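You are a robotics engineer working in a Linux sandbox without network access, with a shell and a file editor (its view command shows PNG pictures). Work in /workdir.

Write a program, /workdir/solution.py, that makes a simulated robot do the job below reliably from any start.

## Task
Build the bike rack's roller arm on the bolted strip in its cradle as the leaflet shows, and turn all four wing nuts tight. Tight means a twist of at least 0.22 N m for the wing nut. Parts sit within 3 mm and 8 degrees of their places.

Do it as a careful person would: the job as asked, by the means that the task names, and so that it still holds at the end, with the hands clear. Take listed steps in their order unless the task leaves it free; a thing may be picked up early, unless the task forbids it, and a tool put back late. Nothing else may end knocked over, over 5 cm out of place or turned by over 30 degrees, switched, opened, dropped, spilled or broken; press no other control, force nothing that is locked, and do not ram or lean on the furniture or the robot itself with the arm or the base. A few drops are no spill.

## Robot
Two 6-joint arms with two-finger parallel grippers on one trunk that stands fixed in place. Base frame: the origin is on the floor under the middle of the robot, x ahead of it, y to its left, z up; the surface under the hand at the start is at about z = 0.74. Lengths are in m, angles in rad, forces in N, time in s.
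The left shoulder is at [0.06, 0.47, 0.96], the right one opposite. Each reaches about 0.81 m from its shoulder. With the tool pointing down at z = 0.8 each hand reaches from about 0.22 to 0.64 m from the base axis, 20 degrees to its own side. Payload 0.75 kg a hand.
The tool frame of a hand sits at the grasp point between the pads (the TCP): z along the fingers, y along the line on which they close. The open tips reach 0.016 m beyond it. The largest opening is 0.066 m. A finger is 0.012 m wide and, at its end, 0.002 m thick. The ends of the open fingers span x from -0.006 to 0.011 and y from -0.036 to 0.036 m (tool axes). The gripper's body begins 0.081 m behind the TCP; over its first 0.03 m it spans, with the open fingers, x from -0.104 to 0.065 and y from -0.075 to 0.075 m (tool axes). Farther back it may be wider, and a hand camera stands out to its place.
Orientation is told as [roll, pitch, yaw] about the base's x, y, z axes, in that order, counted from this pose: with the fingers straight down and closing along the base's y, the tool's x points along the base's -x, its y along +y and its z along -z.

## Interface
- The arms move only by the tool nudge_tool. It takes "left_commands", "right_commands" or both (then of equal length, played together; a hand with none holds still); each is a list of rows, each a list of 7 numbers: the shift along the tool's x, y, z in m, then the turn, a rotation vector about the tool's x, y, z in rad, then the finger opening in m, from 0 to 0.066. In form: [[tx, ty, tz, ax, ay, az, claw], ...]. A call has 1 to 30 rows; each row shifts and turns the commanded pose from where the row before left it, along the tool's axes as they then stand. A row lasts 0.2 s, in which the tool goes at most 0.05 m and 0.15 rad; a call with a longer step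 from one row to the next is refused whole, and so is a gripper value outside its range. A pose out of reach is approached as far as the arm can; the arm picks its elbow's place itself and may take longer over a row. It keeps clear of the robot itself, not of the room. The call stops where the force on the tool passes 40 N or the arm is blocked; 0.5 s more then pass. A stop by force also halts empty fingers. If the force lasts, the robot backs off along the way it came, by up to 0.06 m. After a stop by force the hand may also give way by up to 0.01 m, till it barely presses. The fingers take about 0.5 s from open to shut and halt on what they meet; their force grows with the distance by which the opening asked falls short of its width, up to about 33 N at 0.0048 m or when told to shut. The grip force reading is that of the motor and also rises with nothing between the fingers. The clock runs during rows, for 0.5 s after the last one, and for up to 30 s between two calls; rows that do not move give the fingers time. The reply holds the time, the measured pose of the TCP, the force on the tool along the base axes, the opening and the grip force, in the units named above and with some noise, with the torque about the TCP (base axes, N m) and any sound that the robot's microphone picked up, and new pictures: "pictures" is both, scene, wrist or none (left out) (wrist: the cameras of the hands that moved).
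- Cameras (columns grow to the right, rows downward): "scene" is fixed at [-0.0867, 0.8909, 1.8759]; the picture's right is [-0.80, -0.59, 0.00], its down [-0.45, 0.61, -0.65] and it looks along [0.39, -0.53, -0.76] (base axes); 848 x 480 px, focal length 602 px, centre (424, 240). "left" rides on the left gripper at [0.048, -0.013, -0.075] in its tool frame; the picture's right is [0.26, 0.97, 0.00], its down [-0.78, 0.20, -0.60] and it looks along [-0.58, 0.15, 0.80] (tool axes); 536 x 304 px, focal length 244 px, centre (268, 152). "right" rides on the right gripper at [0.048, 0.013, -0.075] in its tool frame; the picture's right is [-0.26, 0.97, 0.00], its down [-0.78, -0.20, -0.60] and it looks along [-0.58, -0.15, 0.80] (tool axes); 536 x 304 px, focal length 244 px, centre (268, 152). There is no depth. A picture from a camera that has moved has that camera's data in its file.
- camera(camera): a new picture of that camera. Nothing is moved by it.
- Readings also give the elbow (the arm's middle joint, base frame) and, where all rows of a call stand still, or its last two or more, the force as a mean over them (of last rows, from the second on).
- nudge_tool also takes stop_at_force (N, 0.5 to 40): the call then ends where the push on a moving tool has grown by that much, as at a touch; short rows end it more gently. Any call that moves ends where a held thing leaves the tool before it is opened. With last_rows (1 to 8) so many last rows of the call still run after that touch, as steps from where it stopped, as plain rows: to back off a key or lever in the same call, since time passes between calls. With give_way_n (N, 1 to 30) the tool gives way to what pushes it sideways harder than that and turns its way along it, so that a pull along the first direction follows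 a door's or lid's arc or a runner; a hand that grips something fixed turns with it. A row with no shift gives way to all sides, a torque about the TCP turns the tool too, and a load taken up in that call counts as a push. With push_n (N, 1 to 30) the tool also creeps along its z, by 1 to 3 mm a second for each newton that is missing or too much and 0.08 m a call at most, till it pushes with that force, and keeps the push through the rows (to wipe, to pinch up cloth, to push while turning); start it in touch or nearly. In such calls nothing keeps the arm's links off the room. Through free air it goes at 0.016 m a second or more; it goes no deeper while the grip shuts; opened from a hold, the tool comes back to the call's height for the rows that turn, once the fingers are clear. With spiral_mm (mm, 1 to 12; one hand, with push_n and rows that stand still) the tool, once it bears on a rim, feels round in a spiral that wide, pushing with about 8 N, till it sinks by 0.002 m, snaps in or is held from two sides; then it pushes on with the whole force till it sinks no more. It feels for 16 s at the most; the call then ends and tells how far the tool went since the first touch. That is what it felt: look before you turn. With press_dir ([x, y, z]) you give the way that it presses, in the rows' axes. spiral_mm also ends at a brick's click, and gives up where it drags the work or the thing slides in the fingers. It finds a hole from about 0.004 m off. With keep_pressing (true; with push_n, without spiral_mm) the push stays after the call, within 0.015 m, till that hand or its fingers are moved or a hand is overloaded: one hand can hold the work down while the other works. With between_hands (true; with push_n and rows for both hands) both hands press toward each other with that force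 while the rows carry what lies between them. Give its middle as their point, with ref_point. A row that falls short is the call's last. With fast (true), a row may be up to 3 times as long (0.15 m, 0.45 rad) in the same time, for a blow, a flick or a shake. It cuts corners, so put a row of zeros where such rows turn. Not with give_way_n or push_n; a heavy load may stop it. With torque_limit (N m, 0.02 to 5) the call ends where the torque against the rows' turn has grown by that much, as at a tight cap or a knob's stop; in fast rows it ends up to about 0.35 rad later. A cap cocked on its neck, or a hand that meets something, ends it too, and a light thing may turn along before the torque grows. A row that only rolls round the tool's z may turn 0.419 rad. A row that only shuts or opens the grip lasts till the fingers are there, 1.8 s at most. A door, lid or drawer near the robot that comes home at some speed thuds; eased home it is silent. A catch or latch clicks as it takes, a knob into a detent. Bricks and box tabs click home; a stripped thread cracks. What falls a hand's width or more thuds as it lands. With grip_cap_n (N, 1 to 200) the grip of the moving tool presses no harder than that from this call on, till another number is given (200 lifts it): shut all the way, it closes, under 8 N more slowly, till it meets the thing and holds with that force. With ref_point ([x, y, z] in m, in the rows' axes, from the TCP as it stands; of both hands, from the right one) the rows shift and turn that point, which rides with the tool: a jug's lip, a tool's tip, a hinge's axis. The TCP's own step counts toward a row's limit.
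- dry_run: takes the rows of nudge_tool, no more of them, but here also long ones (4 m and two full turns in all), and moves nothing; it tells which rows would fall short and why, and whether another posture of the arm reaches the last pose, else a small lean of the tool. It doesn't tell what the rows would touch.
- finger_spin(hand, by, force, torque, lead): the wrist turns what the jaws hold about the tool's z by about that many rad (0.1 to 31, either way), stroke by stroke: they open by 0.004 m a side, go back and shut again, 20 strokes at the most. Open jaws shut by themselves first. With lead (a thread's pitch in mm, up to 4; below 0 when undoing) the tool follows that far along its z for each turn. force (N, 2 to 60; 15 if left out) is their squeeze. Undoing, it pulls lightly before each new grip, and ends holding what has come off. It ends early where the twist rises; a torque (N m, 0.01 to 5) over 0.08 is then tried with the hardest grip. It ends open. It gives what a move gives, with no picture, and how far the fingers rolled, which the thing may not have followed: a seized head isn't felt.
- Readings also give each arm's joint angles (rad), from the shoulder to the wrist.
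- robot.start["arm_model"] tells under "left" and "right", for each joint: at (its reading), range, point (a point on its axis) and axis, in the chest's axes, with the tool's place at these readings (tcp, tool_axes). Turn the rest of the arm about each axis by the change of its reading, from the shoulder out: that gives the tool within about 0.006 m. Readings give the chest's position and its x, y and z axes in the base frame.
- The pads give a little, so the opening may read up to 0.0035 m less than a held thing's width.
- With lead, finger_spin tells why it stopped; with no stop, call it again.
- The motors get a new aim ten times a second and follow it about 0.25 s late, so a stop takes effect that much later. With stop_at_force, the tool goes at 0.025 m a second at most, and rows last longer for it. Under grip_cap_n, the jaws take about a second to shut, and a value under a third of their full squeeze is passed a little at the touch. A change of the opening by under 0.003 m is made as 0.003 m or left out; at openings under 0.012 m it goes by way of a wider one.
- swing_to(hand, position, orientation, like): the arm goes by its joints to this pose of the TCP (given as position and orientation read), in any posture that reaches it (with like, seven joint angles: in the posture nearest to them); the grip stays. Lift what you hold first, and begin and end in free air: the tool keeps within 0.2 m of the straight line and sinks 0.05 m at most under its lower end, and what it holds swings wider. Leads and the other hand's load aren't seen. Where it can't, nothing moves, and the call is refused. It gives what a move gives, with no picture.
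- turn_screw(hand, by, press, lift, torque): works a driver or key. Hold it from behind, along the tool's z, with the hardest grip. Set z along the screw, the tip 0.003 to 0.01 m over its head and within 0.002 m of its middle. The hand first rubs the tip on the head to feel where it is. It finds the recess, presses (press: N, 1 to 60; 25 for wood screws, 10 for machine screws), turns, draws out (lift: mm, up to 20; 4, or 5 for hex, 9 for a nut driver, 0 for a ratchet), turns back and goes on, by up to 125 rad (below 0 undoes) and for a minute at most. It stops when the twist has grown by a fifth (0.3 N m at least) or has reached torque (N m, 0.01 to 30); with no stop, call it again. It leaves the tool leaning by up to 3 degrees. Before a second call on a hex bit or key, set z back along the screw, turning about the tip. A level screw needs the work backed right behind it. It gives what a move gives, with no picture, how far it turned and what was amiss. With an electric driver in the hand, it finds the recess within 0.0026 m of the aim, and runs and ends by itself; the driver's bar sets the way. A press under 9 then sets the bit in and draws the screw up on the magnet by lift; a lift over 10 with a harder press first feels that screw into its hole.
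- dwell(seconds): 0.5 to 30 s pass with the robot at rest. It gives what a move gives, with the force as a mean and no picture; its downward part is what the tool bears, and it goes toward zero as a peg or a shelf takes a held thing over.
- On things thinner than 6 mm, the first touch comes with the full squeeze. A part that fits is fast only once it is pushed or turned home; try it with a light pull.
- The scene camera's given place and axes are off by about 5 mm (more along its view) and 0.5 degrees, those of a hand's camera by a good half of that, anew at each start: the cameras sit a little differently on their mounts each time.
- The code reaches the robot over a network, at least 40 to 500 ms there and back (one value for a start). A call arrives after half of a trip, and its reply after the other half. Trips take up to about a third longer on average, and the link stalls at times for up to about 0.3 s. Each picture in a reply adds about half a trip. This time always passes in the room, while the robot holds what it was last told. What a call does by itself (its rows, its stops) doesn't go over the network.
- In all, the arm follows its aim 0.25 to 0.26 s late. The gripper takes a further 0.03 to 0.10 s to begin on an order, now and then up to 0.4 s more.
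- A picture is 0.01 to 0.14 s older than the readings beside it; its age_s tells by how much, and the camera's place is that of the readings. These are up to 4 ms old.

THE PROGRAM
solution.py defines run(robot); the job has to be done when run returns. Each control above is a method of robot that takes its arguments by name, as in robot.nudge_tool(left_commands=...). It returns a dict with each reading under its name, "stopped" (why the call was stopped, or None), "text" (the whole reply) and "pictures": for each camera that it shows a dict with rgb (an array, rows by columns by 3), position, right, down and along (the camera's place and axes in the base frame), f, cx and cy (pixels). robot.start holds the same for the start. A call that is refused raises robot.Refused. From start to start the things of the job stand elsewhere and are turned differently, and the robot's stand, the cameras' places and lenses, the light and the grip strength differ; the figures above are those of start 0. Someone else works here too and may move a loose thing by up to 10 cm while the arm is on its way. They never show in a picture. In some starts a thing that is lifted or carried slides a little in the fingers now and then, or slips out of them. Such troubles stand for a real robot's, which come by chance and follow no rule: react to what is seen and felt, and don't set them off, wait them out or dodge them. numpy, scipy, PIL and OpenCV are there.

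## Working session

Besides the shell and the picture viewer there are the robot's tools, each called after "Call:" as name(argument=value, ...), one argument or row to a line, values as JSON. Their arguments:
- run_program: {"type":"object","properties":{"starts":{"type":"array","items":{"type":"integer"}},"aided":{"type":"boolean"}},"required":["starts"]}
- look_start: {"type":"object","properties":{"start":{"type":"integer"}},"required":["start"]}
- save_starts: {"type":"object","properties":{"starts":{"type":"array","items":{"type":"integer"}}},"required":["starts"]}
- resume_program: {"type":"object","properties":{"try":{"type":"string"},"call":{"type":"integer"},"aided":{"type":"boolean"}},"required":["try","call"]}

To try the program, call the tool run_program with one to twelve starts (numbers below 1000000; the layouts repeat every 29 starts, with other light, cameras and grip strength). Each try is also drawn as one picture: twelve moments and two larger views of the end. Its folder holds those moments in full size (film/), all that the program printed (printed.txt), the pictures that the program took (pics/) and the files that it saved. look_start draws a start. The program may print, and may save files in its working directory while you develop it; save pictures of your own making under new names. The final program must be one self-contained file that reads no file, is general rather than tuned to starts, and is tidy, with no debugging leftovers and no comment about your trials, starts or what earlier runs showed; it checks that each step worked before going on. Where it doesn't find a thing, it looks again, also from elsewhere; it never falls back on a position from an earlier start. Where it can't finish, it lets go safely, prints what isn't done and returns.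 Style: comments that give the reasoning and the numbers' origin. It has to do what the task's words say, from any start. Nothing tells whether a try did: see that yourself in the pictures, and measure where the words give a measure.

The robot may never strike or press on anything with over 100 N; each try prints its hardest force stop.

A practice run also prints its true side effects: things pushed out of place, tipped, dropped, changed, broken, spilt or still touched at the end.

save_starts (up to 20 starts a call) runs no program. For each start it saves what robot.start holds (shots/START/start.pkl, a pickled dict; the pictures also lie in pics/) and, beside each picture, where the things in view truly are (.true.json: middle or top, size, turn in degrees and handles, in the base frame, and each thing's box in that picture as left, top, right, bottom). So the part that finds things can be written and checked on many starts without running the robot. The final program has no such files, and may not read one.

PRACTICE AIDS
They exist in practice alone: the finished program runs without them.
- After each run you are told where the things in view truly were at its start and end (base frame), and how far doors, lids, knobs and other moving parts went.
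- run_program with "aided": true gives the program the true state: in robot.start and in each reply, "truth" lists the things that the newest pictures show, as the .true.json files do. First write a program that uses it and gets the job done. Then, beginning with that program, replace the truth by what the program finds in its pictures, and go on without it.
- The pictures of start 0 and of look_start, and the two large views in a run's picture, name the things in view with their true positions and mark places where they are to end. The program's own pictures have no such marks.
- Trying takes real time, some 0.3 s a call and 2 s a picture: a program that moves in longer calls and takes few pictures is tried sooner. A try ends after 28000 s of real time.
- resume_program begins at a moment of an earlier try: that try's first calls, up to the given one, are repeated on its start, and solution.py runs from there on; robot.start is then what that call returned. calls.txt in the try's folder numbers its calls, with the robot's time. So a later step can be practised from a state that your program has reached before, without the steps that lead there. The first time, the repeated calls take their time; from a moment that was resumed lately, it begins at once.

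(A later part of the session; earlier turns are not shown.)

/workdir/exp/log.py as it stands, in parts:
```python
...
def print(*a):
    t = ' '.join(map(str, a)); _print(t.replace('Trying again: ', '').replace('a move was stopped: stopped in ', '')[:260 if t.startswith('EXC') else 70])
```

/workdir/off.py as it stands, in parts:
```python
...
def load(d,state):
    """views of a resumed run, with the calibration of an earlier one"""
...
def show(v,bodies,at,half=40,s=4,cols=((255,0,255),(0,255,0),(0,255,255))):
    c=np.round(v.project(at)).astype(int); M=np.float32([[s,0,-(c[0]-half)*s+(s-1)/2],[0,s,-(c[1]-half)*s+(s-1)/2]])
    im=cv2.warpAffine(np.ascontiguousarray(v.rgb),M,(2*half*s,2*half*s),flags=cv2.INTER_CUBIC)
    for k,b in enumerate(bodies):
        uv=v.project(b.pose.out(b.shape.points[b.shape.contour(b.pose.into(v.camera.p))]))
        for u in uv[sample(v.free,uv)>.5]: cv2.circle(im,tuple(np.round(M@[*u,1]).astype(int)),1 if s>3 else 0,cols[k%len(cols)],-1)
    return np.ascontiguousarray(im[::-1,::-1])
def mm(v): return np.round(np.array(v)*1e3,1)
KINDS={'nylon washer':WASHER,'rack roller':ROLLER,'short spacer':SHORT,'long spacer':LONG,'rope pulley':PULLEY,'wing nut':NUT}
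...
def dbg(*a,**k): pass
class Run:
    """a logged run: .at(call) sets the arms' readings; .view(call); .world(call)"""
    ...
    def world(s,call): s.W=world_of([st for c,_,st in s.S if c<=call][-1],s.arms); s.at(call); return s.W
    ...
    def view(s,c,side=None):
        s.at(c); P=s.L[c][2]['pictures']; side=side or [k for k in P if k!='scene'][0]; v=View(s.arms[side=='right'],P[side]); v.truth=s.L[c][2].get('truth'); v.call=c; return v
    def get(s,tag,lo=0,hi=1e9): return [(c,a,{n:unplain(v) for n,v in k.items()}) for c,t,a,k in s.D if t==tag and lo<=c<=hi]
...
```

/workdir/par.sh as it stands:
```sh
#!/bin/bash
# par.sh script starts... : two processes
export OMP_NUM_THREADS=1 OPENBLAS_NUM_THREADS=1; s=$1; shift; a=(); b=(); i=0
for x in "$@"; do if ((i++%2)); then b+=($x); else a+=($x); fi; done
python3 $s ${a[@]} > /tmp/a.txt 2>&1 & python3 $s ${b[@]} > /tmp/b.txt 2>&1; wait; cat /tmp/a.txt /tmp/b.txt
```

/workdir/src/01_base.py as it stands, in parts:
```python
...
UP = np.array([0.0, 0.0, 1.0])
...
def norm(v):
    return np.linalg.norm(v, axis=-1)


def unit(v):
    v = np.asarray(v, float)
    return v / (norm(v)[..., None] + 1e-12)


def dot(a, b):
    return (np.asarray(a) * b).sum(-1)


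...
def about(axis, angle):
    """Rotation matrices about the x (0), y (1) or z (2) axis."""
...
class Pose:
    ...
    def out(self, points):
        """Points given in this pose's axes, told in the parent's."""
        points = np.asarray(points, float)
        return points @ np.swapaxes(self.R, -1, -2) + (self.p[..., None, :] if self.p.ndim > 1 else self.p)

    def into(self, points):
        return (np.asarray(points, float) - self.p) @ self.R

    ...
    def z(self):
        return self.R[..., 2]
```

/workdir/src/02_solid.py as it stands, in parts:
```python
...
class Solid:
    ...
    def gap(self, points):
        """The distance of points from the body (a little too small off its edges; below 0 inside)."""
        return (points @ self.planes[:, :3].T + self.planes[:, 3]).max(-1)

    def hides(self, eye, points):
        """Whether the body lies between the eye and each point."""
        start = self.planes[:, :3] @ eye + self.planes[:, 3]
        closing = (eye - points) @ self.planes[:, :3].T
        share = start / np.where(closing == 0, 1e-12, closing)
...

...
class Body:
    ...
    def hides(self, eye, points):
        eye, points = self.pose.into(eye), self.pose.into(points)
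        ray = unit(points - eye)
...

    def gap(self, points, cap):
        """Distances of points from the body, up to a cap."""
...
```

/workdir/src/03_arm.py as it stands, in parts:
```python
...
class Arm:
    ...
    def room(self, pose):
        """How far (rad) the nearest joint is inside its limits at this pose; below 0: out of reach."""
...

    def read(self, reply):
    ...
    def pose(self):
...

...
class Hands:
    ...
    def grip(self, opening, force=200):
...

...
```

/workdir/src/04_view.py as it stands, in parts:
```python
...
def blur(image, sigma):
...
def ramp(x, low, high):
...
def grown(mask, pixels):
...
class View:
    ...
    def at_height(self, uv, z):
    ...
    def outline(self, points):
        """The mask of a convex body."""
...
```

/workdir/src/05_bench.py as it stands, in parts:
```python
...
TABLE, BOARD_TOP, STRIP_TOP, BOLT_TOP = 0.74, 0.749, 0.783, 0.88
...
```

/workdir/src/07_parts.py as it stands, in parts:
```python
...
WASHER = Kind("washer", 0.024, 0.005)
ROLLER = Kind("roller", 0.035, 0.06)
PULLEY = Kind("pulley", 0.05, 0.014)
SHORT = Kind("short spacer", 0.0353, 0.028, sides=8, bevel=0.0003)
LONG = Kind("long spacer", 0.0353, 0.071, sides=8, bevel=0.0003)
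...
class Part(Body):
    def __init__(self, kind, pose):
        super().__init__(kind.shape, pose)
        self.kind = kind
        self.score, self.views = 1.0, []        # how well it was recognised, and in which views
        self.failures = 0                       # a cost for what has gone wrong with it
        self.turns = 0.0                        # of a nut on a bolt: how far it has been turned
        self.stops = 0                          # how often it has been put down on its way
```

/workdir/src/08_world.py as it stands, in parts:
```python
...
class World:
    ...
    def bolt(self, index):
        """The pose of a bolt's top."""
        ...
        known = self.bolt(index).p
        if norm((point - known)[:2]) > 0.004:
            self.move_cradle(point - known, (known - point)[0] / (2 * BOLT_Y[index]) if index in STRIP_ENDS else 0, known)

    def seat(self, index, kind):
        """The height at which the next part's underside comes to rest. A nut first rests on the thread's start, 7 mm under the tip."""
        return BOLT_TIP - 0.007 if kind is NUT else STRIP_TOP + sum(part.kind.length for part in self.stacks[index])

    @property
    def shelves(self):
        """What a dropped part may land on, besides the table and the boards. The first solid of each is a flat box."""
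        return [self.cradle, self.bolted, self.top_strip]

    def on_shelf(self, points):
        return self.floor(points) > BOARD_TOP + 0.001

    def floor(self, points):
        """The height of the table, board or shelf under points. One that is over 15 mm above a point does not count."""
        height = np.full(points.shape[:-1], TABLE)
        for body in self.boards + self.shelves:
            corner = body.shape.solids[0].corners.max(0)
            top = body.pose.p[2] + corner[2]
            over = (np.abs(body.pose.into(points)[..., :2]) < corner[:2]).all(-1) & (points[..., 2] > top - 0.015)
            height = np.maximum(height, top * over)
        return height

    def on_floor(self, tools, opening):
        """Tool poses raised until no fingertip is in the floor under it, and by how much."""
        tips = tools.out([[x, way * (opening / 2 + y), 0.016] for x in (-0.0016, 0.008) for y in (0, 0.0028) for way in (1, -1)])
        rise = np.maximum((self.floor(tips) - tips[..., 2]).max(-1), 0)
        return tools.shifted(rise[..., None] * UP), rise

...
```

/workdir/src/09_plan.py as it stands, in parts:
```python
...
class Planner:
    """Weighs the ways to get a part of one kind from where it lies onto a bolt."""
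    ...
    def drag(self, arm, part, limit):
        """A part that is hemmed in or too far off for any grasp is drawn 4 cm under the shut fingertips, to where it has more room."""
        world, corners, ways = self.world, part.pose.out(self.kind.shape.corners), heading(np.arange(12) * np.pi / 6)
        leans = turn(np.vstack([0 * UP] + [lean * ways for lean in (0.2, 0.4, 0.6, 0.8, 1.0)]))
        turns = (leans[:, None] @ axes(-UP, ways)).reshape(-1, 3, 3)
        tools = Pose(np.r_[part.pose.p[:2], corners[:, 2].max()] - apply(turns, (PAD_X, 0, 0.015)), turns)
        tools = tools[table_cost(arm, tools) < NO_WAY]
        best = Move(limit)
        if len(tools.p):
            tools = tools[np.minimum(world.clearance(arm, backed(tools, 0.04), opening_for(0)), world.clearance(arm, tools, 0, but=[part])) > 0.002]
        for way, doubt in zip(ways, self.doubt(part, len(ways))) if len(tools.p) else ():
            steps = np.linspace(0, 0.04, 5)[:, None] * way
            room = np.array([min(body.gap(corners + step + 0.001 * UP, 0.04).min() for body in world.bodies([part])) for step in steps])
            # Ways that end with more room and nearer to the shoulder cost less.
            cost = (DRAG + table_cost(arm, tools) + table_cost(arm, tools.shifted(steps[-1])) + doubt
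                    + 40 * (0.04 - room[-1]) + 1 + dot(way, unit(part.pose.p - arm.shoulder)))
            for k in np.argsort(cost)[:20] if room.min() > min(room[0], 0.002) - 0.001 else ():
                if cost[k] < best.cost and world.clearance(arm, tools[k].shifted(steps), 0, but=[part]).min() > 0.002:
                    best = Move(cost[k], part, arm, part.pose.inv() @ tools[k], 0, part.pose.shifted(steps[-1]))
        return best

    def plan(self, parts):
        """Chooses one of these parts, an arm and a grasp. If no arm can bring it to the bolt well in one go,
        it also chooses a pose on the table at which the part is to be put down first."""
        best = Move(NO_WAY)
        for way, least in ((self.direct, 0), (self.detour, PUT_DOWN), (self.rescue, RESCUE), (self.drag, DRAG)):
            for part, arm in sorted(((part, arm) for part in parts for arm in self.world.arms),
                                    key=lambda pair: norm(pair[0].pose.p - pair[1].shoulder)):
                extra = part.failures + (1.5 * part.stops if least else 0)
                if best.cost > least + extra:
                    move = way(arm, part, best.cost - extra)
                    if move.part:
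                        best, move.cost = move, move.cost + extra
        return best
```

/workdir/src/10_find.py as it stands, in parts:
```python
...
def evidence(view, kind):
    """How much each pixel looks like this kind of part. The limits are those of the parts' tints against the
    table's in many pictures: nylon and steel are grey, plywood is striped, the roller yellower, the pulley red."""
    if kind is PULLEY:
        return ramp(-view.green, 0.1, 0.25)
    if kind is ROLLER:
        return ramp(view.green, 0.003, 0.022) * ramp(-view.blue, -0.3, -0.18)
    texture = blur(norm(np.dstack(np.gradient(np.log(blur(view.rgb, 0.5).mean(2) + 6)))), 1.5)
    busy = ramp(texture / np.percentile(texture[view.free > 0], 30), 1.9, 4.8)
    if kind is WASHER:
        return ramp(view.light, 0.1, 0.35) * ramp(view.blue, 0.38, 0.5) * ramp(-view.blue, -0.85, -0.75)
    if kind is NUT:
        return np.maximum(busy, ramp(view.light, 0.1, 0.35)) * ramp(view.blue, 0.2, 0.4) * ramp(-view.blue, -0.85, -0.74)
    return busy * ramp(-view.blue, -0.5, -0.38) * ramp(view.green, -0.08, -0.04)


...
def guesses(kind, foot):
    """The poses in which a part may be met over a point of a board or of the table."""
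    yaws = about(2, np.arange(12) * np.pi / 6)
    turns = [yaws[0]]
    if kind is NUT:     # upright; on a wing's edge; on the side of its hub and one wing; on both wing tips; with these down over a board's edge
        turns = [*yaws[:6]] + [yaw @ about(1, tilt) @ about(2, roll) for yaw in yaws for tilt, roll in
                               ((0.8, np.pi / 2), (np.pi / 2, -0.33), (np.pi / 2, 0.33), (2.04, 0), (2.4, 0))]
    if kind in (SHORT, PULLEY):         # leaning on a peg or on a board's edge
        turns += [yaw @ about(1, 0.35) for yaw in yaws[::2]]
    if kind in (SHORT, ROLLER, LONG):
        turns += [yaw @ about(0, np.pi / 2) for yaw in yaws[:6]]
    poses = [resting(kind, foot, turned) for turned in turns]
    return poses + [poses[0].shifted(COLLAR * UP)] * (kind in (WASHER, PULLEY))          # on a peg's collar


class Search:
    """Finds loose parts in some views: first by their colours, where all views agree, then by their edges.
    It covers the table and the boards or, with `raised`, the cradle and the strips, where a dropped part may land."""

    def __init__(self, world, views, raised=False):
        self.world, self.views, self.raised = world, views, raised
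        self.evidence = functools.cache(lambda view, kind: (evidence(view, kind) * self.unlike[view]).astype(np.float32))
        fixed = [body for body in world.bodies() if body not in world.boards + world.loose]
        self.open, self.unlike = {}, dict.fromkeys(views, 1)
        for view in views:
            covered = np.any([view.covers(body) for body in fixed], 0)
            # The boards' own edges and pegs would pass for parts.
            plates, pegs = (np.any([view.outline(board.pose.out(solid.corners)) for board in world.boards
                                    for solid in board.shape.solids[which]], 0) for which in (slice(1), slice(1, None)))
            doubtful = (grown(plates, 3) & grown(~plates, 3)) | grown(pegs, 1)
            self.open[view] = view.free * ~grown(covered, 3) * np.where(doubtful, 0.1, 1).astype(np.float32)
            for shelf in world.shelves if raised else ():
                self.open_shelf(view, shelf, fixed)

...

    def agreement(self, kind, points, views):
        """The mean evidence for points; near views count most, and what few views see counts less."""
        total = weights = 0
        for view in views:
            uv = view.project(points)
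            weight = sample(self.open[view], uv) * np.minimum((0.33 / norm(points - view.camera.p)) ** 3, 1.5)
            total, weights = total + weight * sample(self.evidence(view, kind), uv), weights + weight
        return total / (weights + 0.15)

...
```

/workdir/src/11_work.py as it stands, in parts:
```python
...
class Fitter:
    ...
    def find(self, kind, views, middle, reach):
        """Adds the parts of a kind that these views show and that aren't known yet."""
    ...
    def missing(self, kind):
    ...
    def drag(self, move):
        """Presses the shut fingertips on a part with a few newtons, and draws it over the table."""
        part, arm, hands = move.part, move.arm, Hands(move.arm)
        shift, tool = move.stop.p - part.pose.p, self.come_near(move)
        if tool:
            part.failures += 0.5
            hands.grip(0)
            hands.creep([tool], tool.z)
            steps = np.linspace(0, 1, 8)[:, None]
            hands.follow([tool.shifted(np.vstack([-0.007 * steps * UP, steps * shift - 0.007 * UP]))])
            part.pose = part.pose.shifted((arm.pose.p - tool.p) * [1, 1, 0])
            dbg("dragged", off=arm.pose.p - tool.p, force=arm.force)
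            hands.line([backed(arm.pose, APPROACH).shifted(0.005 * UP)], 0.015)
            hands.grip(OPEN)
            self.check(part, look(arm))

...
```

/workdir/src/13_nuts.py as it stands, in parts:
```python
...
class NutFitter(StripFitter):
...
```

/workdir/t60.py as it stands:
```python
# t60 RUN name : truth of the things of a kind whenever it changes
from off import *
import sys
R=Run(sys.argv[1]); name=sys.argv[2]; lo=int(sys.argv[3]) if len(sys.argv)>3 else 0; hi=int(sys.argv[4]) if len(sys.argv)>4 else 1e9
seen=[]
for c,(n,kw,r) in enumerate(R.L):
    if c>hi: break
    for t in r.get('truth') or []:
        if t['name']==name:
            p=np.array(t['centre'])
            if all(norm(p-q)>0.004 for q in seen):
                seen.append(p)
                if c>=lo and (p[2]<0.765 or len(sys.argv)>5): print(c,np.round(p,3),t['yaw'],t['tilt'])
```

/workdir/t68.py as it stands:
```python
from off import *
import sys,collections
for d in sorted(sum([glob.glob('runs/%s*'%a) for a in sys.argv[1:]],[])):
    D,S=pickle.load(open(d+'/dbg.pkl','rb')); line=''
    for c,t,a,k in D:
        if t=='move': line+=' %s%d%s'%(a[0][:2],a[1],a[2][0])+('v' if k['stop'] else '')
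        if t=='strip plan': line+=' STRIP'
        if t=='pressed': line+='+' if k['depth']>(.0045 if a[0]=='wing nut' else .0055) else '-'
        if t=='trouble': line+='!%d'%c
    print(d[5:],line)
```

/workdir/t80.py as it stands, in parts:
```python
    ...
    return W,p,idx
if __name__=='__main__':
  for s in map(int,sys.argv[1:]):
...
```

Call:
run_program(
  starts=[27,20,1,2,5,6],
  aided=true,
)

```text
start 27: the program ran to its end; ended at 1219 s after 868 calls; force stops 0; side effects: none; picture: runs/032_start27/film.png
truly, at the start (base frame, m): top strip middle [0.523, 0.116, 0.768], turned -88.0 degrees; rack roller middle [0.327, 0.338, 0.77], turned -56.0 degrees; nylon washer middle [0.36, 0.437, 0.759], turned -90.0 degrees; nylon washer middle [0.36, 0.503, 0.759], turned -90.0 degrees; short spacer middle [0.422, 0.41, 0.763], turned 150.0 degrees; rack roller middle [0.521, -0.297, 0.779], turned -179.0 degrees; nylon washer middle [0.36, -0.277, 0.759], turned -90.0 degrees; nylon washer middle [0.36, -0.343, 0.759], turned -90.0 degrees; short spacer middle [0.439, -0.238, 0.76], turned 99.0 degrees; long spacer middle [0.285, 0.41, 0.784], turned -46.0 degrees; wing nut middle [0.425, 0.519, 0.757], turned -4.0 degrees; wing nut middle [0.254, 0.53, 0.757], turned -96.0 degrees; wing nut middle [0.461, -0.294, 0.757], turned 167.0 degrees; wing nut middle [0.471, -0.341, 0.757], turned 12.0 degrees; bolted strip middle [0.42, 0.08, 0.823], turned -90.0 degrees; arm cradle middle [0.42, 0.08, 0.76], turned -90.0 degrees
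truly, at the end (base frame, m): top strip middle [0.523, 0.116, 0.768], turned -88.0 degrees; rack roller middle [0.418, 0.322, 0.818], turned -55.0 degrees; nylon washer middle [0.405, 0.327, 0.85], turned -89.0 degrees; short spacer middle [0.42, 0.01, 0.797], turned 158.0 degrees; rack roller middle [0.419, -0.161, 0.818], turned -179.0 degrees; nylon washer middle [0.419, 0.321, 0.854], turned -51.0 degrees; short spacer middle [0.438, -0.238, 0.76], turned 98.0 degrees; rope pulley middle [0.419, 0.009, 0.818], turned -163.0 degrees; long spacer middle [0.285, 0.41, 0.784], turned -46.0 degrees; wing nut middle [0.422, 0.519, 0.757], turned -4.0 degrees; wing nut middle [0.255, 0.536, 0.755], turned -94.0 degrees; wing nut middle [0.463, -0.295, 0.757], turned 167.0 degrees; wing nut middle [0.473, -0.341, 0.757], turned 12.0 degrees; right peg board middle [0.395, -0.31, 0.752], turned -90.0 degrees; left peg board middle [0.395, 0.47, 0.751], turned -90.0 degrees
DROP pulley [ 17.2 -23.6] at 260.
DROP washer [-16.6   7.2] at 335.
Giving up: no washer could be brought onto bolt 4. Not done: washer on

start 20: the program ran to its end; ended at 1117 s after 813 calls; force stops 0; side effects: none; picture: runs/032_start20/film.png
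truly, at the start (base frame, m): top strip middle [0.573, 0.129, 0.768], turned -92.0 degrees; rack roller middle [0.388, 0.418, 0.77], turned 95.0 degrees; nylon washer middle [0.41, 0.487, 0.759], turned -90.0 degrees; nylon washer middle [0.41, 0.553, 0.759], turned -90.0 degrees; short spacer middle [0.343, 0.338, 0.754], turned 87.0 degrees; rack roller middle [0.574, -0.276, 0.779], turned -80.0 degrees; nylon washer middle [0.41, -0.227, 0.759], turned -90.0 degrees; nylon washer middle [0.41, -0.293, 0.759], turned -90.0 degrees; short spacer middle [0.486, -0.187, 0.76], turned -91.0 degrees; rope pulley middle [0.569, -0.192, 0.755], turned 48.0 degrees; long spacer middle [0.468, 0.534, 0.784], turned 83.0 degrees; wing nut middle [0.335, 0.528, 0.757], turned 5.0 degrees; wing nut middle [0.292, 0.526, 0.748], turned -88.0 degrees; wing nut middle [0.317, -0.251, 0.757], turned 42.0 degrees; wing nut middle [0.473, -0.314, 0.757], turned -75.0 degrees; bolted strip middle [0.47, 0.13, 0.823], turned -90.0 degrees
truly, at the end (base frame, m): top strip middle [0.574, 0.129, 0.768], turned -92.0 degrees; rack roller middle [0.47, 0.373, 0.818], turned -137.0 degrees; nylon washer middle [0.53, 0.371, 0.742], turned -83.0 degrees; short spacer middle [0.333, 0.103, 0.758], turned 78.0 degrees; nylon washer middle [0.31, -0.136, 0.751], turned -154.0 degrees; rope pulley middle [0.524, 0.07, 0.759], turned 18.0 degrees; long spacer middle [0.467, 0.534, 0.784], turned 83.0 degrees; wing nut middle [0.337, 0.528, 0.757], turned 6.0 degrees; wing nut middle [0.292, 0.526, 0.748], turned -88.0 degrees; wing nut middle [0.314, -0.254, 0.757], turned 42.0 degrees; wing nut middle [0.472, -0.313, 0.757], turned -74.0 degrees; left peg board middle [0.444, 0.521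, 0.751], turned -90.0 degrees; right peg board middle [0.444, -0.26, 0.752], turned -90.0 degrees
DROP washer [22.5  0.5] at 84.
DROP washer [-38.4 -12.6] at 160.
DROP short spacer [-21.7 -12.5] at 234.
DROP roller [-17.3 -13.6] at 309.
DROP pulley [26.5  0. ] at 418.
Giving up: no pulley could be brought onto bolt 3. Not done: pulley on

start 1: the program ran to its end; ended at 1670 s after 1176 calls; force stops 0; side effects: none; picture: runs/032_start1/film.png
truly, at the start (base frame, m): top strip middle [0.573, -0.003, 0.768], turned -86.0 degrees; rack roller middle [0.393, 0.307, 0.77], turned 65.0 degrees; nylon washer middle [0.41, 0.387, 0.759], turned -90.0 degrees; nylon washer middle [0.41, 0.453, 0.759], turned -90.0 degrees; short spacer middle [0.454, 0.391, 0.763], turned 0.0 degrees; rack roller middle [0.471, -0.396, 0.779], turned -73.0 degrees; nylon washer middle [0.422, -0.338, 0.759], turned -86.0 degrees; nylon washer middle [0.427, -0.404, 0.759], turned -86.0 degrees; short spacer middle [0.491, -0.333, 0.763], turned -86.0 degrees; rope pulley middle [0.554, -0.398, 0.756], turned 74.0 degrees; long spacer middle [0.459, 0.469, 0.784], turned -11.0 degrees; wing nut middle [0.346, 0.476, 0.757], turned -63.0 degrees; wing nut middle [0.309, 0.348, 0.75], turned -8.0 degrees; wing nut middle [0.359, -0.291, 0.747], turned 180.0 degrees; wing nut middle [0.357, -0.409, 0.76], turned -176.0 degrees; bolted strip middle [0.47, 0.03, 0.823], turned -90.0 degrees
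truly, at the end (base frame, m): top strip middle [0.575, -0.003, 0.768], turned -85.0 degrees; rack roller middle [0.47, 0.27, 0.818], turned 67.0 degrees; nylon washer middle [0.356, 0.27, 0.751], turned 118.0 degrees; short spacer middle [0.454, 0.391, 0.763], turned 0.0 degrees; rack roller middle [0.468, -0.211, 0.818], turned -163.0 degrees; nylon washer middle [0.47, 0.272, 0.85], turned -24.0 degrees; short spacer middle [0.469, -0.04, 0.797], turned 158.0 degrees; rope pulley middle [0.47, -0.04, 0.818], turned 172.0 degrees; long spacer middle [0.459, 0.469, 0.784], turned -11.0 degrees; wing nut middle [0.347, 0.474, 0.757], turned -63.0 degrees; wing nut middle [0.309, 0.348, 0.749], turned -8.0 degrees; wing nut middle [0.359, -0.291, 0.747], turned 180.0 degrees; wing nut middle [0.36, -0.409, 0.76], turned -176.0 degrees; right peg board middle [0.462, -0.368, 0.752], turned -86.0 degrees; left peg board middle [0.445, 0.42, 0.751], turned -90.0 degrees
DROP washer [-23.6 -31.3] at 84.
DROP roller [23.4 11.5] at 258.
the fingers closed to 0.0000 m on a roller.
the fingers closed to 0.0000 m on a roller.
the fingers closed to 0.0000 m on a roller.
the fingers closed to 0.0000 m on a roller.
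DROP pulley [34.6  7.5] at 381.
DROP washer [-30.7  24.7] at 662.
Giving up: no washer could be brought onto bolt 4. Not done: washer on

start 2: the program ran to its end; ended at 1734 s after 962 calls; force stops 0; side effects: none; picture: runs/032_start2/film.png
truly, at the start (base frame, m): top strip middle [0.581, 0.102, 0.768], turned -93.0 degrees; rack roller middle [0.569, 0.429, 0.779], turned -69.0 degrees; nylon washer middle [0.41, 0.437, 0.759], turned -90.0 degrees; nylon washer middle [0.41, 0.503, 0.759], turned -90.0 degrees; short spacer middle [0.48, 0.437, 0.763], turned -90.0 degrees; rack roller middle [0.581, -0.268, 0.779], turned 148.0 degrees; nylon washer middle [0.411, -0.274, 0.759], turned -87.0 degrees; nylon washer middle [0.415, -0.34, 0.759], turned -87.0 degrees; short spacer middle [0.481, -0.27, 0.763], turned -87.0 degrees; rope pulley middle [0.52, -0.376, 0.753], turned -22.0 degrees; long spacer middle [0.486, 0.517, 0.784], turned 23.0 degrees; wing nut middle [0.288, 0.498, 0.747], turned -101.0 degrees; wing nut middle [0.354, 0.519, 0.757], turned 171.0 degrees; wing nut middle [0.364, -0.245, 0.75], turned 14.0 degrees; wing nut middle [0.331, -0.317, 0.757], turned 172.0 degrees; bolted strip middle [0.47, 0.08, 0.823], turned -90.0 degrees
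truly, at the end (base frame, m): top strip middle [0.581, 0.102, 0.768], turned -93.0 degrees; rack roller middle [0.469, 0.322, 0.818], turned -76.0 degrees; nylon washer middle [0.474, 0.416, 0.76], turned 0.0 degrees; short spacer middle [0.479, 0.437, 0.763], turned -90.0 degrees; rack roller middle [0.47, -0.161, 0.818], turned 105.0 degrees; nylon washer middle [0.47, 0.322, 0.85], turned -88.0 degrees; short spacer middle [0.47, 0.01, 0.797], turned 90.0 degrees; rope pulley middle [0.469, 0.01, 0.818], turned -68.0 degrees; long spacer middle [0.485, 0.517, 0.784], turned 23.0 degrees; wing nut middle [0.288, 0.498, 0.747], turned -101.0 degrees; wing nut middle [0.351, 0.521, 0.757], turned 171.0 degrees; wing nut middle [0.363, -0.245, 0.75], turned 14.0 degrees; wing nut middle [0.332, -0.318, 0.757], turned 172.0 degrees; left peg board middle [0.444, 0.47, 0.751], turned -90.0 degrees; right peg board middle [0.447, -0.305, 0.752], turned -87.0 degrees
DROP washer [10.9 32. ] at 83.
DROP washer [ 5.6 23.2] at 151.
DROP roller [ 7.3 20.7] at 293.
DROP pulley [-22.2 -19. ] at 360.
Giving up: no washer could be brought onto bolt 4. Not done: washer on

start 5: the program ran to its end; ended at 1419 s after 926 calls; force stops 0; side effects: none; picture: runs/032_start5/film.png
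truly, at the start (base frame, m): top strip middle [0.622, -0.053, 0.768], turned -89.0 degrees; rack roller middle [0.433, 0.184, 0.77], turned 93.0 degrees; short spacer middle [0.54, 0.249, 0.761], turned -70.0 degrees; rack roller middle [0.424, -0.42, 0.779], turned 96.0 degrees; nylon washer middle [0.47, -0.421, 0.759], turned -93.0 degrees; nylon washer middle [0.467, -0.487, 0.759], turned -93.0 degrees; short spacer middle [0.54, -0.424, 0.763], turned -93.0 degrees; rope pulley middle [0.537, -0.49, 0.764], turned -93.0 degrees; long spacer middle [0.682, 0.321, 0.758], turned -93.0 degrees; wing nut middle [0.391, 0.342, 0.757], turned -166.0 degrees; wing nut middle [0.543, 0.36, 0.757], turned 180.0 degrees; wing nut middle [0.64, -0.471, 0.757], turned -10.0 degrees; wing nut middle [0.374, -0.469, 0.757], turned -43.0 degrees; bolted strip middle [0.52, -0.07, 0.823], turned -90.0 degrees; arm cradle middle [0.52, -0.07, 0.76], turned -90.0 degrees; strip rest middle [0.622, -0.053, 0.75], turned -89.0 degrees
truly, at the end (base frame, m): top strip middle [0.622, -0.053, 0.768], turned -89.0 degrees; rack roller middle [0.521, 0.17, 0.818], turned 92.0 degrees; nylon washer middle [0.521, 0.171, 0.85], turned -145.0 degrees; short spacer middle [0.539, 0.25, 0.76], turned -68.0 degrees; rack roller middle [0.518, -0.311, 0.818], turned 88.0 degrees; nylon washer middle [0.531, -0.349, 0.782], turned -81.0 degrees; short spacer middle [0.52, -0.14, 0.797], turned 22.0 degrees; rope pulley middle [0.521, -0.14, 0.818], turned -143.0 degrees; long spacer middle [0.682, 0.321, 0.758], turned -93.0 degrees; wing nut middle [0.392, 0.343, 0.757], turned -166.0 degrees; wing nut middle [0.544, 0.36, 0.757], turned 180.0 degrees; wing nut middle [0.636,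 -0.472, 0.757], turned -10.0 degrees; wing nut middle [0.371, -0.467, 0.756], turned -42.0 degrees; right peg board middle [0.502, -0.456, 0.752], turned -93.0 degrees; left peg board middle [0.494, 0.321, 0.751], turned -90.0 degrees
DROP washer [-26.9  25.7] at 83.
DROP washer [  9.6 -40.7] at 149.
DROP roller [17.6 12.8] at 304.
Giving up: no washer could be brought onto bolt 4. Not done: washer on

start 6: the program ran to its end; ended at 1298 s after 961 calls; force stops 0; side effects: none; picture: runs/032_start6/film.png
truly, at the start (base frame, m): top strip middle [0.58, -0.051, 0.768], turned -89.0 degrees; rack roller middle [0.553, 0.334, 0.779], turned -92.0 degrees; nylon washer middle [0.413, 0.339, 0.759], turned -92.0 degrees; nylon washer middle [0.416, 0.405, 0.759], turned -92.0 degrees; short spacer middle [0.498, 0.31, 0.763], turned -78.0 degrees; rack roller middle [0.537, -0.402, 0.779], turned -97.0 degrees; nylon washer middle [0.398, -0.385, 0.759], turned -97.0 degrees; nylon washer middle [0.39, -0.451, 0.759], turned -97.0 degrees; short spacer middle [0.522, -0.462, 0.763], turned -30.0 degrees; rope pulley middle [0.458, -0.415, 0.761], turned -109.0 degrees; long spacer middle [0.505, 0.427, 0.784], turned -7.0 degrees; wing nut middle [0.313, 0.356, 0.757], turned -174.0 degrees; wing nut middle [0.372, 0.362, 0.757], turned -152.0 degrees; wing nut middle [0.433, -0.497, 0.748], turned 144.0 degrees; wing nut middle [0.351, -0.459, 0.757], turned 87.0 degrees; bolted strip middle [0.47, -0.02, 0.823], turned -90.0 degrees
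truly, at the end (base frame, m): top strip middle [0.58, -0.051, 0.768], turned -89.0 degrees; rack roller middle [0.47, 0.222, 0.818], turned -90.0 degrees; nylon washer middle [0.471, 0.221, 0.85], turned -96.0 degrees; short spacer middle [0.471, -0.09, 0.797], turned -120.0 degrees; rack roller middle [0.469, -0.263, 0.818], turned -96.0 degrees; nylon washer middle [0.469, -0.262, 0.85], turned -97.0 degrees; rope pulley middle [0.47, -0.09, 0.818], turned -44.0 degrees; long spacer middle [0.505, 0.427, 0.784], turned -7.0 degrees; wing nut middle [0.315, 0.356, 0.757], turned -174.0 degrees; wing nut middle [0.433, -0.497, 0.748], turned 144.0 degrees; wing nut middle [0.351, -0.463, 0.756], turned 86.0 degrees; right peg board middle [0.429, -0.422, 0.752], turned -97.0 degrees; left peg board middle [0.45, 0.371, 0.751], turned -92.0 degrees
DROP short spacer [ 6.3 20. ] at 153.
DROP pulley [-23.   -5.5] at 317.
Giving up: no short spacer could be brought onto bolt 3. Not done: sho
```

```bash
cd /workdir; cat > t88.py <<'E'
from off import *
import sys,collections
C=collections.Counter(); n=0
for d in sorted(sum([glob.glob('runs/%s*'%a) for a in sys.argv[1:]],[])):
    try: D,_=pickle.load(open(d+'/dbg.pkl','rb'))
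    except Exception: continue
    last=None; n+=1
    for c,t,a,k in D:
        if t=='move': last=a[0]
        if t=='strip plan': last='strip'
        if t=='closed': C[last,'holds']+=1
        if t=='trouble' and ('slipped' in a[0] or 'left the tool' in a[0]):
            C[last,'slips']+=1
            if last!='wing nut': print(d,c,last,a[0][:50])
print(n,sorted(C.items(),key=str))
E
python3 t88.py 02 030 031; python3 t68.py 032; python3 t60.py 032_start6 "short spacer" | tail -5
```

```text
runs/026_start8 247 pulley the pulley has slipped out of the right hand
runs/031_start26 443 strip the top strip has slipped out of the left hand
47 [(('long spacer', 'holds'), 34), (('pulley', 'holds'), 35), (('pulley', 'slips'), 1), (('roller', 'holds'), 70), (('short spacer', 'holds'), 90), (('strip', 'holds'), 74), (('strip', 'slips'), 1), (('washer', 'holds'), 150), (('wing nut', 'holds'), 375), (('wing nut', 'slips'), 36)]
032_start1  wa0l!83 wa0l+ wa3r+ sh2r+ ro0l+ ro3r!257 ro3r!282 ro3r!294 ro3r!307 ro3r!319 ro3r ro3r+ pu2r!380 pu2rv pu2rv pu2rv pu2rv pu2rv pu2rv pu2rv pu2rv pu2rv pu2r+ wa0rv wa0l!661 wa0l+
032_start2  wa0l!82 wa0l+ wa3r!150 wa3r+ sh2r+ ro0l+ ro3r!292 ro3r+ pu2r!359 pu2r+ wa0rv wa0rv wa0l-+
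032_start20  wa0l!83 wa0l+ wa3r!159 wa3r-+ sh2l!233 sh2r+ ro0l!308 ro0l+ ro3r+ pu2r!417 pu2l
032_start27  wa0l+ wa3r+ sh2l+ ro0l+ ro3r+ pu2r!259 pu2r+ wa0l!334 wa0rv wa0l+
032_start5  wa0l!82 wa0l+ wa3r!148 wa3r++ sh2r+ ro0l+ ro3r!303 ro3r ro3r+ pu2r+ wa0l-+
032_start6  wa0l+ wa3r+ sh2r!152 sh2lv sh2r+ ro0l+ ro3r+ pu2r!316 pu2r+ wa0l+ wa3r+ sh2l sh2r sh2r sh2r
0 [ 0.522 -0.462  0.763] -30.0 0
152 [ 0.01  -0.169  0.068] 91.0 124
153 [-0.003 -0.172  0.064] 104.0 90
185 [ 0.31  -0.021  0.761] -66.0 1
187 [ 0.308 -0.021  0.754] -66.0 1
```

```bash
cd /workdir; python3 t60.py 032_start1 "rope pulley" | tail -22 | awk 'NR%2'; python3 d.py 032_start1 move,dragged 380 640 | cut -c1-200; python3 t60.py 032_start1 "rack roller" | tail -6;  python3 d.py 032_start1 move,recognise 257 345 | cut -c1-200
```

```text
0 [ 0.554 -0.398  0.756] 74.0 0
469 [ 0.525 -0.059  0.758] 163.0 29
493 [ 0.523 -0.065  0.759] 163.0 32
517 [ 0.523 -0.074  0.759] 163.0 32
565 [ 0.527 -0.05   0.758] 156.0 28
457 move pulley 2 right cost=10.88 at=[0.527 -0.022 0.758]t28 stop=[0.527 -0.062 0.758]t28 tool=[0.527 -0.033 0.786]t146
469 dragged off=[-0.3 -35.8 -3.4] force=[13.40 8.30 -3.00]
472 move pulley 2 right cost=12.72 at=[0.528 -0.059 0.758]t29 stop=[0.528 -0.019 0.758]t29 tool=[0.528 -0.070 0.786]t146
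481 dragged off=[0.3 40.1 -6.6] force=[-12.30 -8.20 3.30]
484 move pulley 2 right cost=12.76 at=[0.525 -0.025 0.758]t31 stop=[0.525 -0.065 0.758]t31 tool=[0.525 -0.036 0.787]t146
493 dragged off=[1.1 -38.8 -4.8] force=[14.60 7.90 -4.70]
496 move pulley 2 right cost=13.61 at=[0.526 -0.064 0.759]t31 stop=[0.526 -0.024 0.759]t31 tool=[0.526 -0.075 0.788]t146
505 dragged off=[2.9 39.2 -5.4] force=[-11.10 -8.50 3.90]
508 move pulley 2 right cost=13.65 at=[0.529 -0.034 0.758]t29 stop=[0.529 -0.074 0.758]t29 tool=[0.529 -0.045 0.786]t146
517 dragged off=[-0.2 -36.5 -6.7] force=[13.90 8.70 -4.30]
520 move pulley 2 right cost=15.22 at=[0.525 -0.074 0.758]t31 stop=[0.525 -0.034 0.758]t31 tool=[0.525 -0.085 0.787]t146
529 dragged off=[2.2 38.9 -5.9] force=[-11.50 -7.80 3.40]
542 move pulley 2 right cost=12.14 at=[0.526 -0.060 0.758]t31 stop=[0.526 -0.020 0.758]t31 tool=[0.526 -0.071 0.787]t146
552 dragged off=[2.4 38.3 -5.3] force=[-11.70 -7.80 3.80]
555 move pulley 2 right cost=11.30 at=[0.527 -0.025 0.758]t30 stop=[0.527 -0.065 0.758]t30 tool=[0.527 -0.036 0.787]t146
564 dragged off=[-0.1 -38.3 -5.9] force=[13.40 7.90 -4.70]
567 move pulley 2 right cost=12.57 at=[0.530 -0.048 0.757]t26 stop=[0.530 -0.088 0.757]t26 tool=[0.530 -0.057 0.786]t157
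577 dragged off=[1.1 -38.1 -4.5] force=[15.80 9.40 -1.70]
580 move pulley 2 right cost=3.12 at=[0.529 -0.086 0.757]t27 stop=None tool=[0.532 -0.087 0.768]t172
613 move washer 0 right cost=2.22 at=[0.425 -0.336 0.760]t0 stop=[0.312 -0.019 0.742]t0 tool=[0.424 -0.339 0.773]t180
640 move washer 0 left cost=0.48 at=[0.312 -0.017 0.742]t0 stop=None tool=[0.309 -0.019 0.756]t180
271 move roller 3 right cost=0.00 at=[0.517 -0.183 0.793]t0 stop=None tool=[0.520 -0.183 0.811]t180
275 recognise roller scores=0.32 0.13 shares=0.32 0.32 now=[2.0 -2.9 0.1][6 3 -2] [8.4 -1.4 -22.7][7 7 9]
283 move roller 3 right cost=1.20 at=[0.519 -0.186 0.793]t0 stop=None tool=[0.520 -0.183 0.816]t172
287 recognise roller scores=0.44 0.07 shares=0.44 0.21 now=[1.7 -2.3 -0.0][0 -1 -2] [8.7 -13.0 -34.4][88 0 5]
295 move roller 3 right cost=2.01 at=[0.520 -0.189 0.793]t0 stop=None tool=[0.523 -0.189 0.811]t180
299 recognise roller scores=0.31 0.29 shares=0.31 0.32 now=[2.1 -0.3 0.0][2 5 -0] [17.4 -1.1 -21.6][1 19 -15]
308 move roller 3 right cost=3.14 at=[0.523 -0.189 0.793]t0 stop=None tool=[0.526 -0.189 0.810]t172
312 recognise roller scores=0.38 0.25 shares=0.38 0.28 now=[-2.7 0.2 0.1][4 2 -1] [11.7 -0.0 -19.3][5 10 1]
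320 move roller 3 right cost=4.15 at=[0.520 -0.189 0.793]t0 stop=None tool=[0.523 -0.191 0.810]t165
324 recognise roller scores=0.12 0.48 shares=0.18 0.71 now=[-1.6 5.7 -0.0][-3 -1 0] [19.4 -4.1 -26.4][88 79 58]
324 move roller 3 right cost=5.51 at=[0.539 -0.193 0.767]t110 stop=None tool=[0.527 -0.190 0.780]t167
328 recognise roller scores=0.53 0.26 shares=0.73 0.31 now=[0.3 0.4 0.6][0 2 -0] [-11.0 -15.2 -5.1][-13 -20 -86]
```

```bash
cd /workdir; python3 - <<'E'
def sub(p,pairs):
    s=open(p).read()
    for a,b in pairs:
        assert s.count(a)==1,(p,a,s.count(a))
        s=s.replace(a,b)
    open(p,'w').write(s)
sub('src/10_find.py',[('''    if kind in (SHORT, PULLEY):         # leaning on a peg or on a board's edge
        turns += [yaw @ about(1, 0.35) for yaw in yaws[::2]]
    if kind in (SHORT, ROLLER, LONG):
        turns += [yaw @ about(0, np.pi / 2) for yaw in yaws[:6]]
''','''    else:               # on its side or rim
        turns += [yaw @ about(0, np.pi / 2) for yaw in yaws[:6]]
    if kind in (SHORT, PULLEY, WASHER):         # leaning on a peg or on an edge
        turns += [yaw @ about(1, 0.35) for yaw in yaws[::2]]
''')])
E
cat > t89.py <<'E'
from off import *
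import sys
# run, drop call, kind, bolt
def case(run,c0,kind,idx,n=6):
    R=Run(run); W=R.world(c0); mv=R.get('move',0,c0)[-1][2]['at']
    W.loose.remove(min([p for p in W.loose if p.kind is kind],key=lambda p:norm(p.pose.p-mv.p))) if F_missing(W,kind)==0 else None
    calls=[i for i in range(c0,c0+80) if R.L[i][2].get('pictures')][:n]
    V=[R.view(i) for i in calls]; F=NutFitter(W); old=list(W.loose)
    F.find(kind,V,W.bolt(idx).p,(.15,.15)); new=[p for p in W.loose if p not in old]
    T=min([t for v in V for t in v.truth if KINDS.get(t['name']) is kind and norm((t['centre']-W.bolt(idx).p)[:2])>.012] or [dict(centre=[0,0,0],tilt=0)],key=lambda t:norm((t['centre']-W.bolt(idx).p)[:2]))
    print(run,c0,kind.name,'true',T['centre'],T['tilt'],'found',[(p.pose.p.round(3),round(np.degrees(np.arccos(abs(p.pose.z[2])))),round(p.score,2)) for p in new],end=' ')
    for p in new:
        m=Planner(W,kind,idx).plan([p]); print('plan %.1f'%m.cost,'drag %s'%mm(m.stop.p-p.pose.p) if m.width==0 else 'stop' if m.stop else '',end='')
    print(flush=True); return R,W,V,new
F_missing=lambda W,kind:NutFitter(W).missing(kind)
C=[('032_start1',662,WASHER,0),('032_start2',83,WASHER,0),('032_start20',84,WASHER,0),('032_start20',160,WASHER,3),('032_start20',234,SHORT,2),('032_start20',418,PULLEY,2),('032_start5',149,WASHER,3),('032_start27',335,WASHER,0),('032_start1',258,ROLLER,3),('032_start1',381,PULLEY,2),('032_start1',84,WASHER,0),('032_start5',83,WASHER,0)]
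if __name__=='__main__':
    for k in map(int,sys.argv[1:]): print(k,end=' '); case(*C[k])
E
./par.sh t89.py $(seq 0 11)
```

```text
0 032_start1 662 washer true [0.498, 0.254, 0.903] 12 found [(array([0.384, 0.349, 0.747]), 23, np.float64(0.76))] plan 0.4 
2 032_start20 84 washer true [0.53, 0.371, 0.742] 0 found [(array([0.532, 0.377, 0.742]), 0, np.float64(0.85))] plan 0.7 
4 032_start20 234 short spacer true [0.428, 0.062, 0.913] 1 found [(array([0.34 , 0.106, 0.758]), 90, np.float64(0.63))] plan 0.7 
6 032_start5 149 washer true [0.547, -0.296, 0.906] 1 found [] 
8 032_start1 258 roller true [0.531, -0.188, 0.768] 115 found [(array([ 0.525, -0.185,  0.777]), 90, np.float64(0.3))] plan 1.4 
10 032_start1 84 washer true [0.498, 0.256, 0.907] 0 found [(array([0.357, 0.271, 0.752]), 90, np.float64(0.55))] plan 0.6 
1 032_start2 83 washer true [0.502, 0.321, 0.905] 1 found [] 
3 032_start20 160 washer true [0.47, -0.14, 0.903] 0 found [] 
5 032_start20 418 pulley true [0.524, 0.07, 0.759] 31 found [(array([0.531, 0.076, 0.758]), 29, np.float64(0.83))] plan inf 
7 032_start27 335 washer true [0.405, 0.327, 0.85] 0 found [] 
9 032_start1 381 pulley true [0.525, -0.022, 0.758] 29 found [] 
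11 032_start5 83 washer true [0.535, 0.146, 0.903] 2 found [(array([0.464, 0.191, 0.742]), 0, np.float64(0.42))] plan inf 
```

```bash
cd /workdir; python3 t60.py 032_start5 "nylon washer" | tail -22 | grep -v " 0.9" ; cat > t90.py <<'E'
from t89 import *
ims=[]
for k,at in ((1,(.474,.416,.76)),(6,(.531,-.349,.782)),(7,(.405,.327,.85)),(9,(.525,-.022,.758)),(11,(.464,.191,.742)),(5,(.524,.07,.759))):
    R,W,V,new=case(*C[k]); at=np.array(at)
    ims.append(np.hstack([show(v,new,at,half=45,s=2) for v in V[:6]]))
cv2.imwrite('pics/v.png',np.vstack(ims)[...,::-1])
E
python3 t90.py >/dev/null
```

```text
0 [ 0.47  -0.421  0.759] -93.0 0
0 [ 0.467 -0.487  0.759] -93.0 0
4 [0.46  0.287 0.759] -90.0 0
4 [0.46  0.353 0.759] -90.0 0
81 [0.468 0.19  0.742] -141.0 0
425 [0.468 0.189 0.755] -142.0 0
```

View /workdir/pics/v.png

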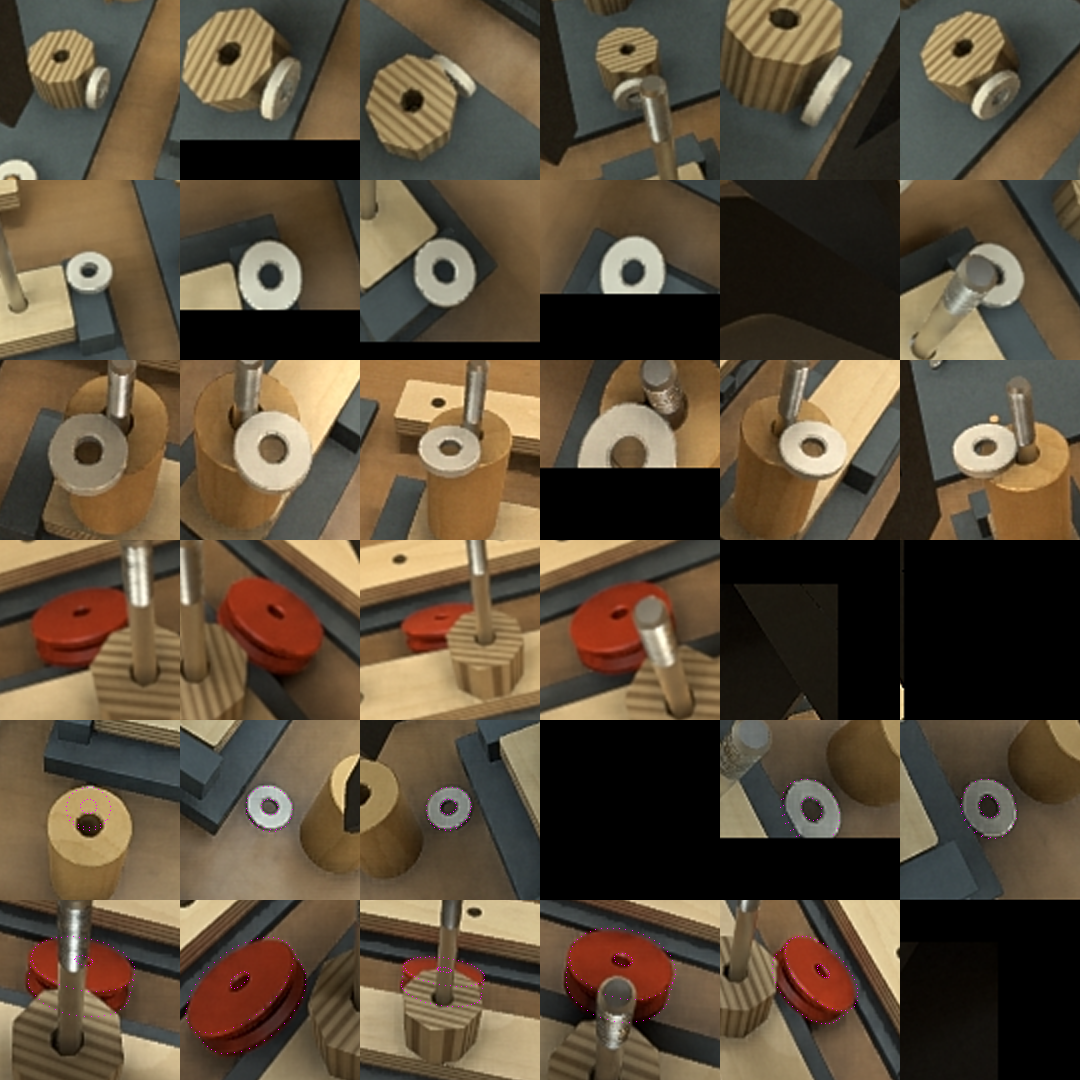

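```bash
cd /workdir; cat > sub.py <<'E'
def sub(p,pairs):
    p='/workdir/src/'+[f for f in __import__('os').listdir('/workdir/src') if f.startswith(p)][0]
    s=open(p).read()
    for pr in pairs:
        if len(pr)==3:
            a=s.index(pr[0]); b=s.index(pr[1],a); s=s[:a]+pr[2]+s[b:]
        else:
            a,b=pr; assert s.count(a)==1,(p,a,s.count(a)); s=s.replace(a,b)
    open(p,'w').write(s)
E
python3 - <<'E'
from sub import sub
sub('08',[('    @property\n    def shelves','    def on_floor','''    def shelves(self):
        """The flat tops that a dropped part may land on, besides the table and the boards: each a body and one of its solids."""
        tops = [self.bolted, self.top_strip] + [stack[-1] for stack in self.stacks if stack and not self.strip_on]
        return [(body, body.shape.solids[0]) for body in tops] + [(self.cradle, solid) for solid in self.cradle.shape.solids]

    def on_shelf(self, points):
        return self.floor(points) > BOARD_TOP + 0.001

    def floor(self, points):
        """The height of the table, board or shelf under points. One that is over 15 mm above a point does not count."""
        height, flat = np.full(points.shape[:-1], TABLE), points.reshape(-1, 3)
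        for body, solid in [(board, board.shape.solids[0]) for board in self.boards] + self.shelves():
            corners = body.pose.out(solid.corners)
            top = corners[:, 2].max()
            if len(flat) and (flat.min(0) < corners.max(0))[:2].all() and (flat.max(0) > corners.min(0))[:2].all():
                over = solid.gap(body.pose.into(points * [1, 1, 0] + corners[:, 2].mean() * UP)) < 0
                height = np.maximum(height, top * (over & (points[..., 2] > top - 0.015)))
        return height

''')])
sub('10',[('            for shelf in world.shelves if raised','    def agreement(','''            for shelf, solid in world.shelves() if raised else ():
                self.open_shelf(view, shelf, solid, fixed)

    def open_shelf(self, view, shelf, solid, fixed):
        """Adds the bare top of a shelf to what a view shows. On a pale strip, only what differs from it counts."""
        corners = shelf.pose.out(solid.corners)
        top = corners[:, 2].max()
        face = view.outline(corners[corners[:, 2] > corners[:, 2].mean()]) & (view.free > 0)
        points = view.at_height(np.argwhere(face)[:, ::-1], top + 0.001)
        face[face] = ~np.any([body.hides(view.camera.p, points) for body in fixed], 0)
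        face = ~grown(~face, 3)
        self.open[view][face] = 1
        if shelf in (self.world.bolted, self.world.top_strip):
            tints = np.dstack([2 * view.blue, view.light])
            own = blur(tints * face[..., None], 30) / (blur(face, 30)[..., None] + 1e-6)
            self.unlike[view] = np.where(face, ramp(blur(norm(tints - own), 1), 0.15, 0.4), self.unlike[view])

'''),('or, with `raised`, the cradle and the strips, where a dropped part may land.','or, with `raised`, the shelves.')])
sub('09',[('''                extra = part.failures + (1.5 * part.stops if least else 0)
''','''                # A part that has dropped onto the work is in the way there, and goes first.
                extra = part.failures + (1.5 * part.stops if least else 0) - 3 * self.world.on_shelf(part.pose.p)
'''),
('''            # Ways that end with more room and nearer to the shoulder cost less.
''','''            # Ways that end with more room, come nearer to the shoulder and carry on from the last drag cost less.
'''),
('''+ 40 * (0.04 - room[-1]) + 1 + dot(way, unit(part.pose.p - arm.shoulder)))''','''+ 40 * (0.04 - room[-1]) + 4 + dot(way, unit(part.pose.p - arm.shoulder) - 3 * part.dragged))''')])
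sub('07',[('''        self.stops = 0  ''','''        self.dragged = np.zeros(3)              # the way in which it was last dragged
        self.stops = 0  ''')])
sub('11',[('''            part.failures += 0.5
            hands.grip(0)''','''            part.failures, part.dragged = part.failures + 0.3, unit(shift)
            hands.grip(0)''')])
E
grep -n "def hides" -A8 src/02_solid.py | tail -12; sed -i 's/    W.loose.remove(min(\[p for p in W.loose if p.kind is kind\],key=lambda p:norm(p.pose.p-mv.p))) if F_missing(W,kind)==0 else None/    W.loose.remove(min([p for p in W.loose if p.kind is kind],key=lambda p:norm(p.pose.p-mv.p)))/' t89.py; ./par.sh t89.py 1 6 7 9 11 3
```

```text
28-    def along_edges(self, spacing):
29-        """Points along all edges, with each one's edge."""
--
97:    def hides(self, eye, points):
98-        eye, points = self.pose.into(eye), self.pose.into(points)
99-        ray = unit(points - eye)
100-        if len(points) == 0 or norm(np.cross(ray, eye)).min() > self.shape.radius:
101-            return np.zeros(len(points), bool)
102-        return np.any([solid.hides(eye, points) for solid in self.shape.solids], 0)
103-
104-    def gap(self, points, cap):
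105-        """Distances of points from the body, up to a cap."""
1 032_start2 83 washer true [0.502, 0.321, 0.905] 1 found [] 
7 032_start27 335 washer true [0.405, 0.327, 0.85] 0 found [] 
11 032_start5 83 washer true [0.535, 0.146, 0.903] 2 found [(array([0.464, 0.191, 0.742]), 0, np.float64(0.42))] plan inf 
6 032_start5 149 washer true [0.547, -0.296, 0.906] 1 found [(array([ 0.524, -0.349,  0.792]), 90, np.float64(0.34))] plan -2.4 
9 032_start1 381 pulley true [0.525, -0.022, 0.758] 29 found [(array([ 0.518, -0.023,  0.774]), 29, np.float64(0.38))] plan 13.6 drag [  0. -40.   0.]
3 032_start20 160 washer true [0.47, -0.14, 0.903] 0 found [] 
```

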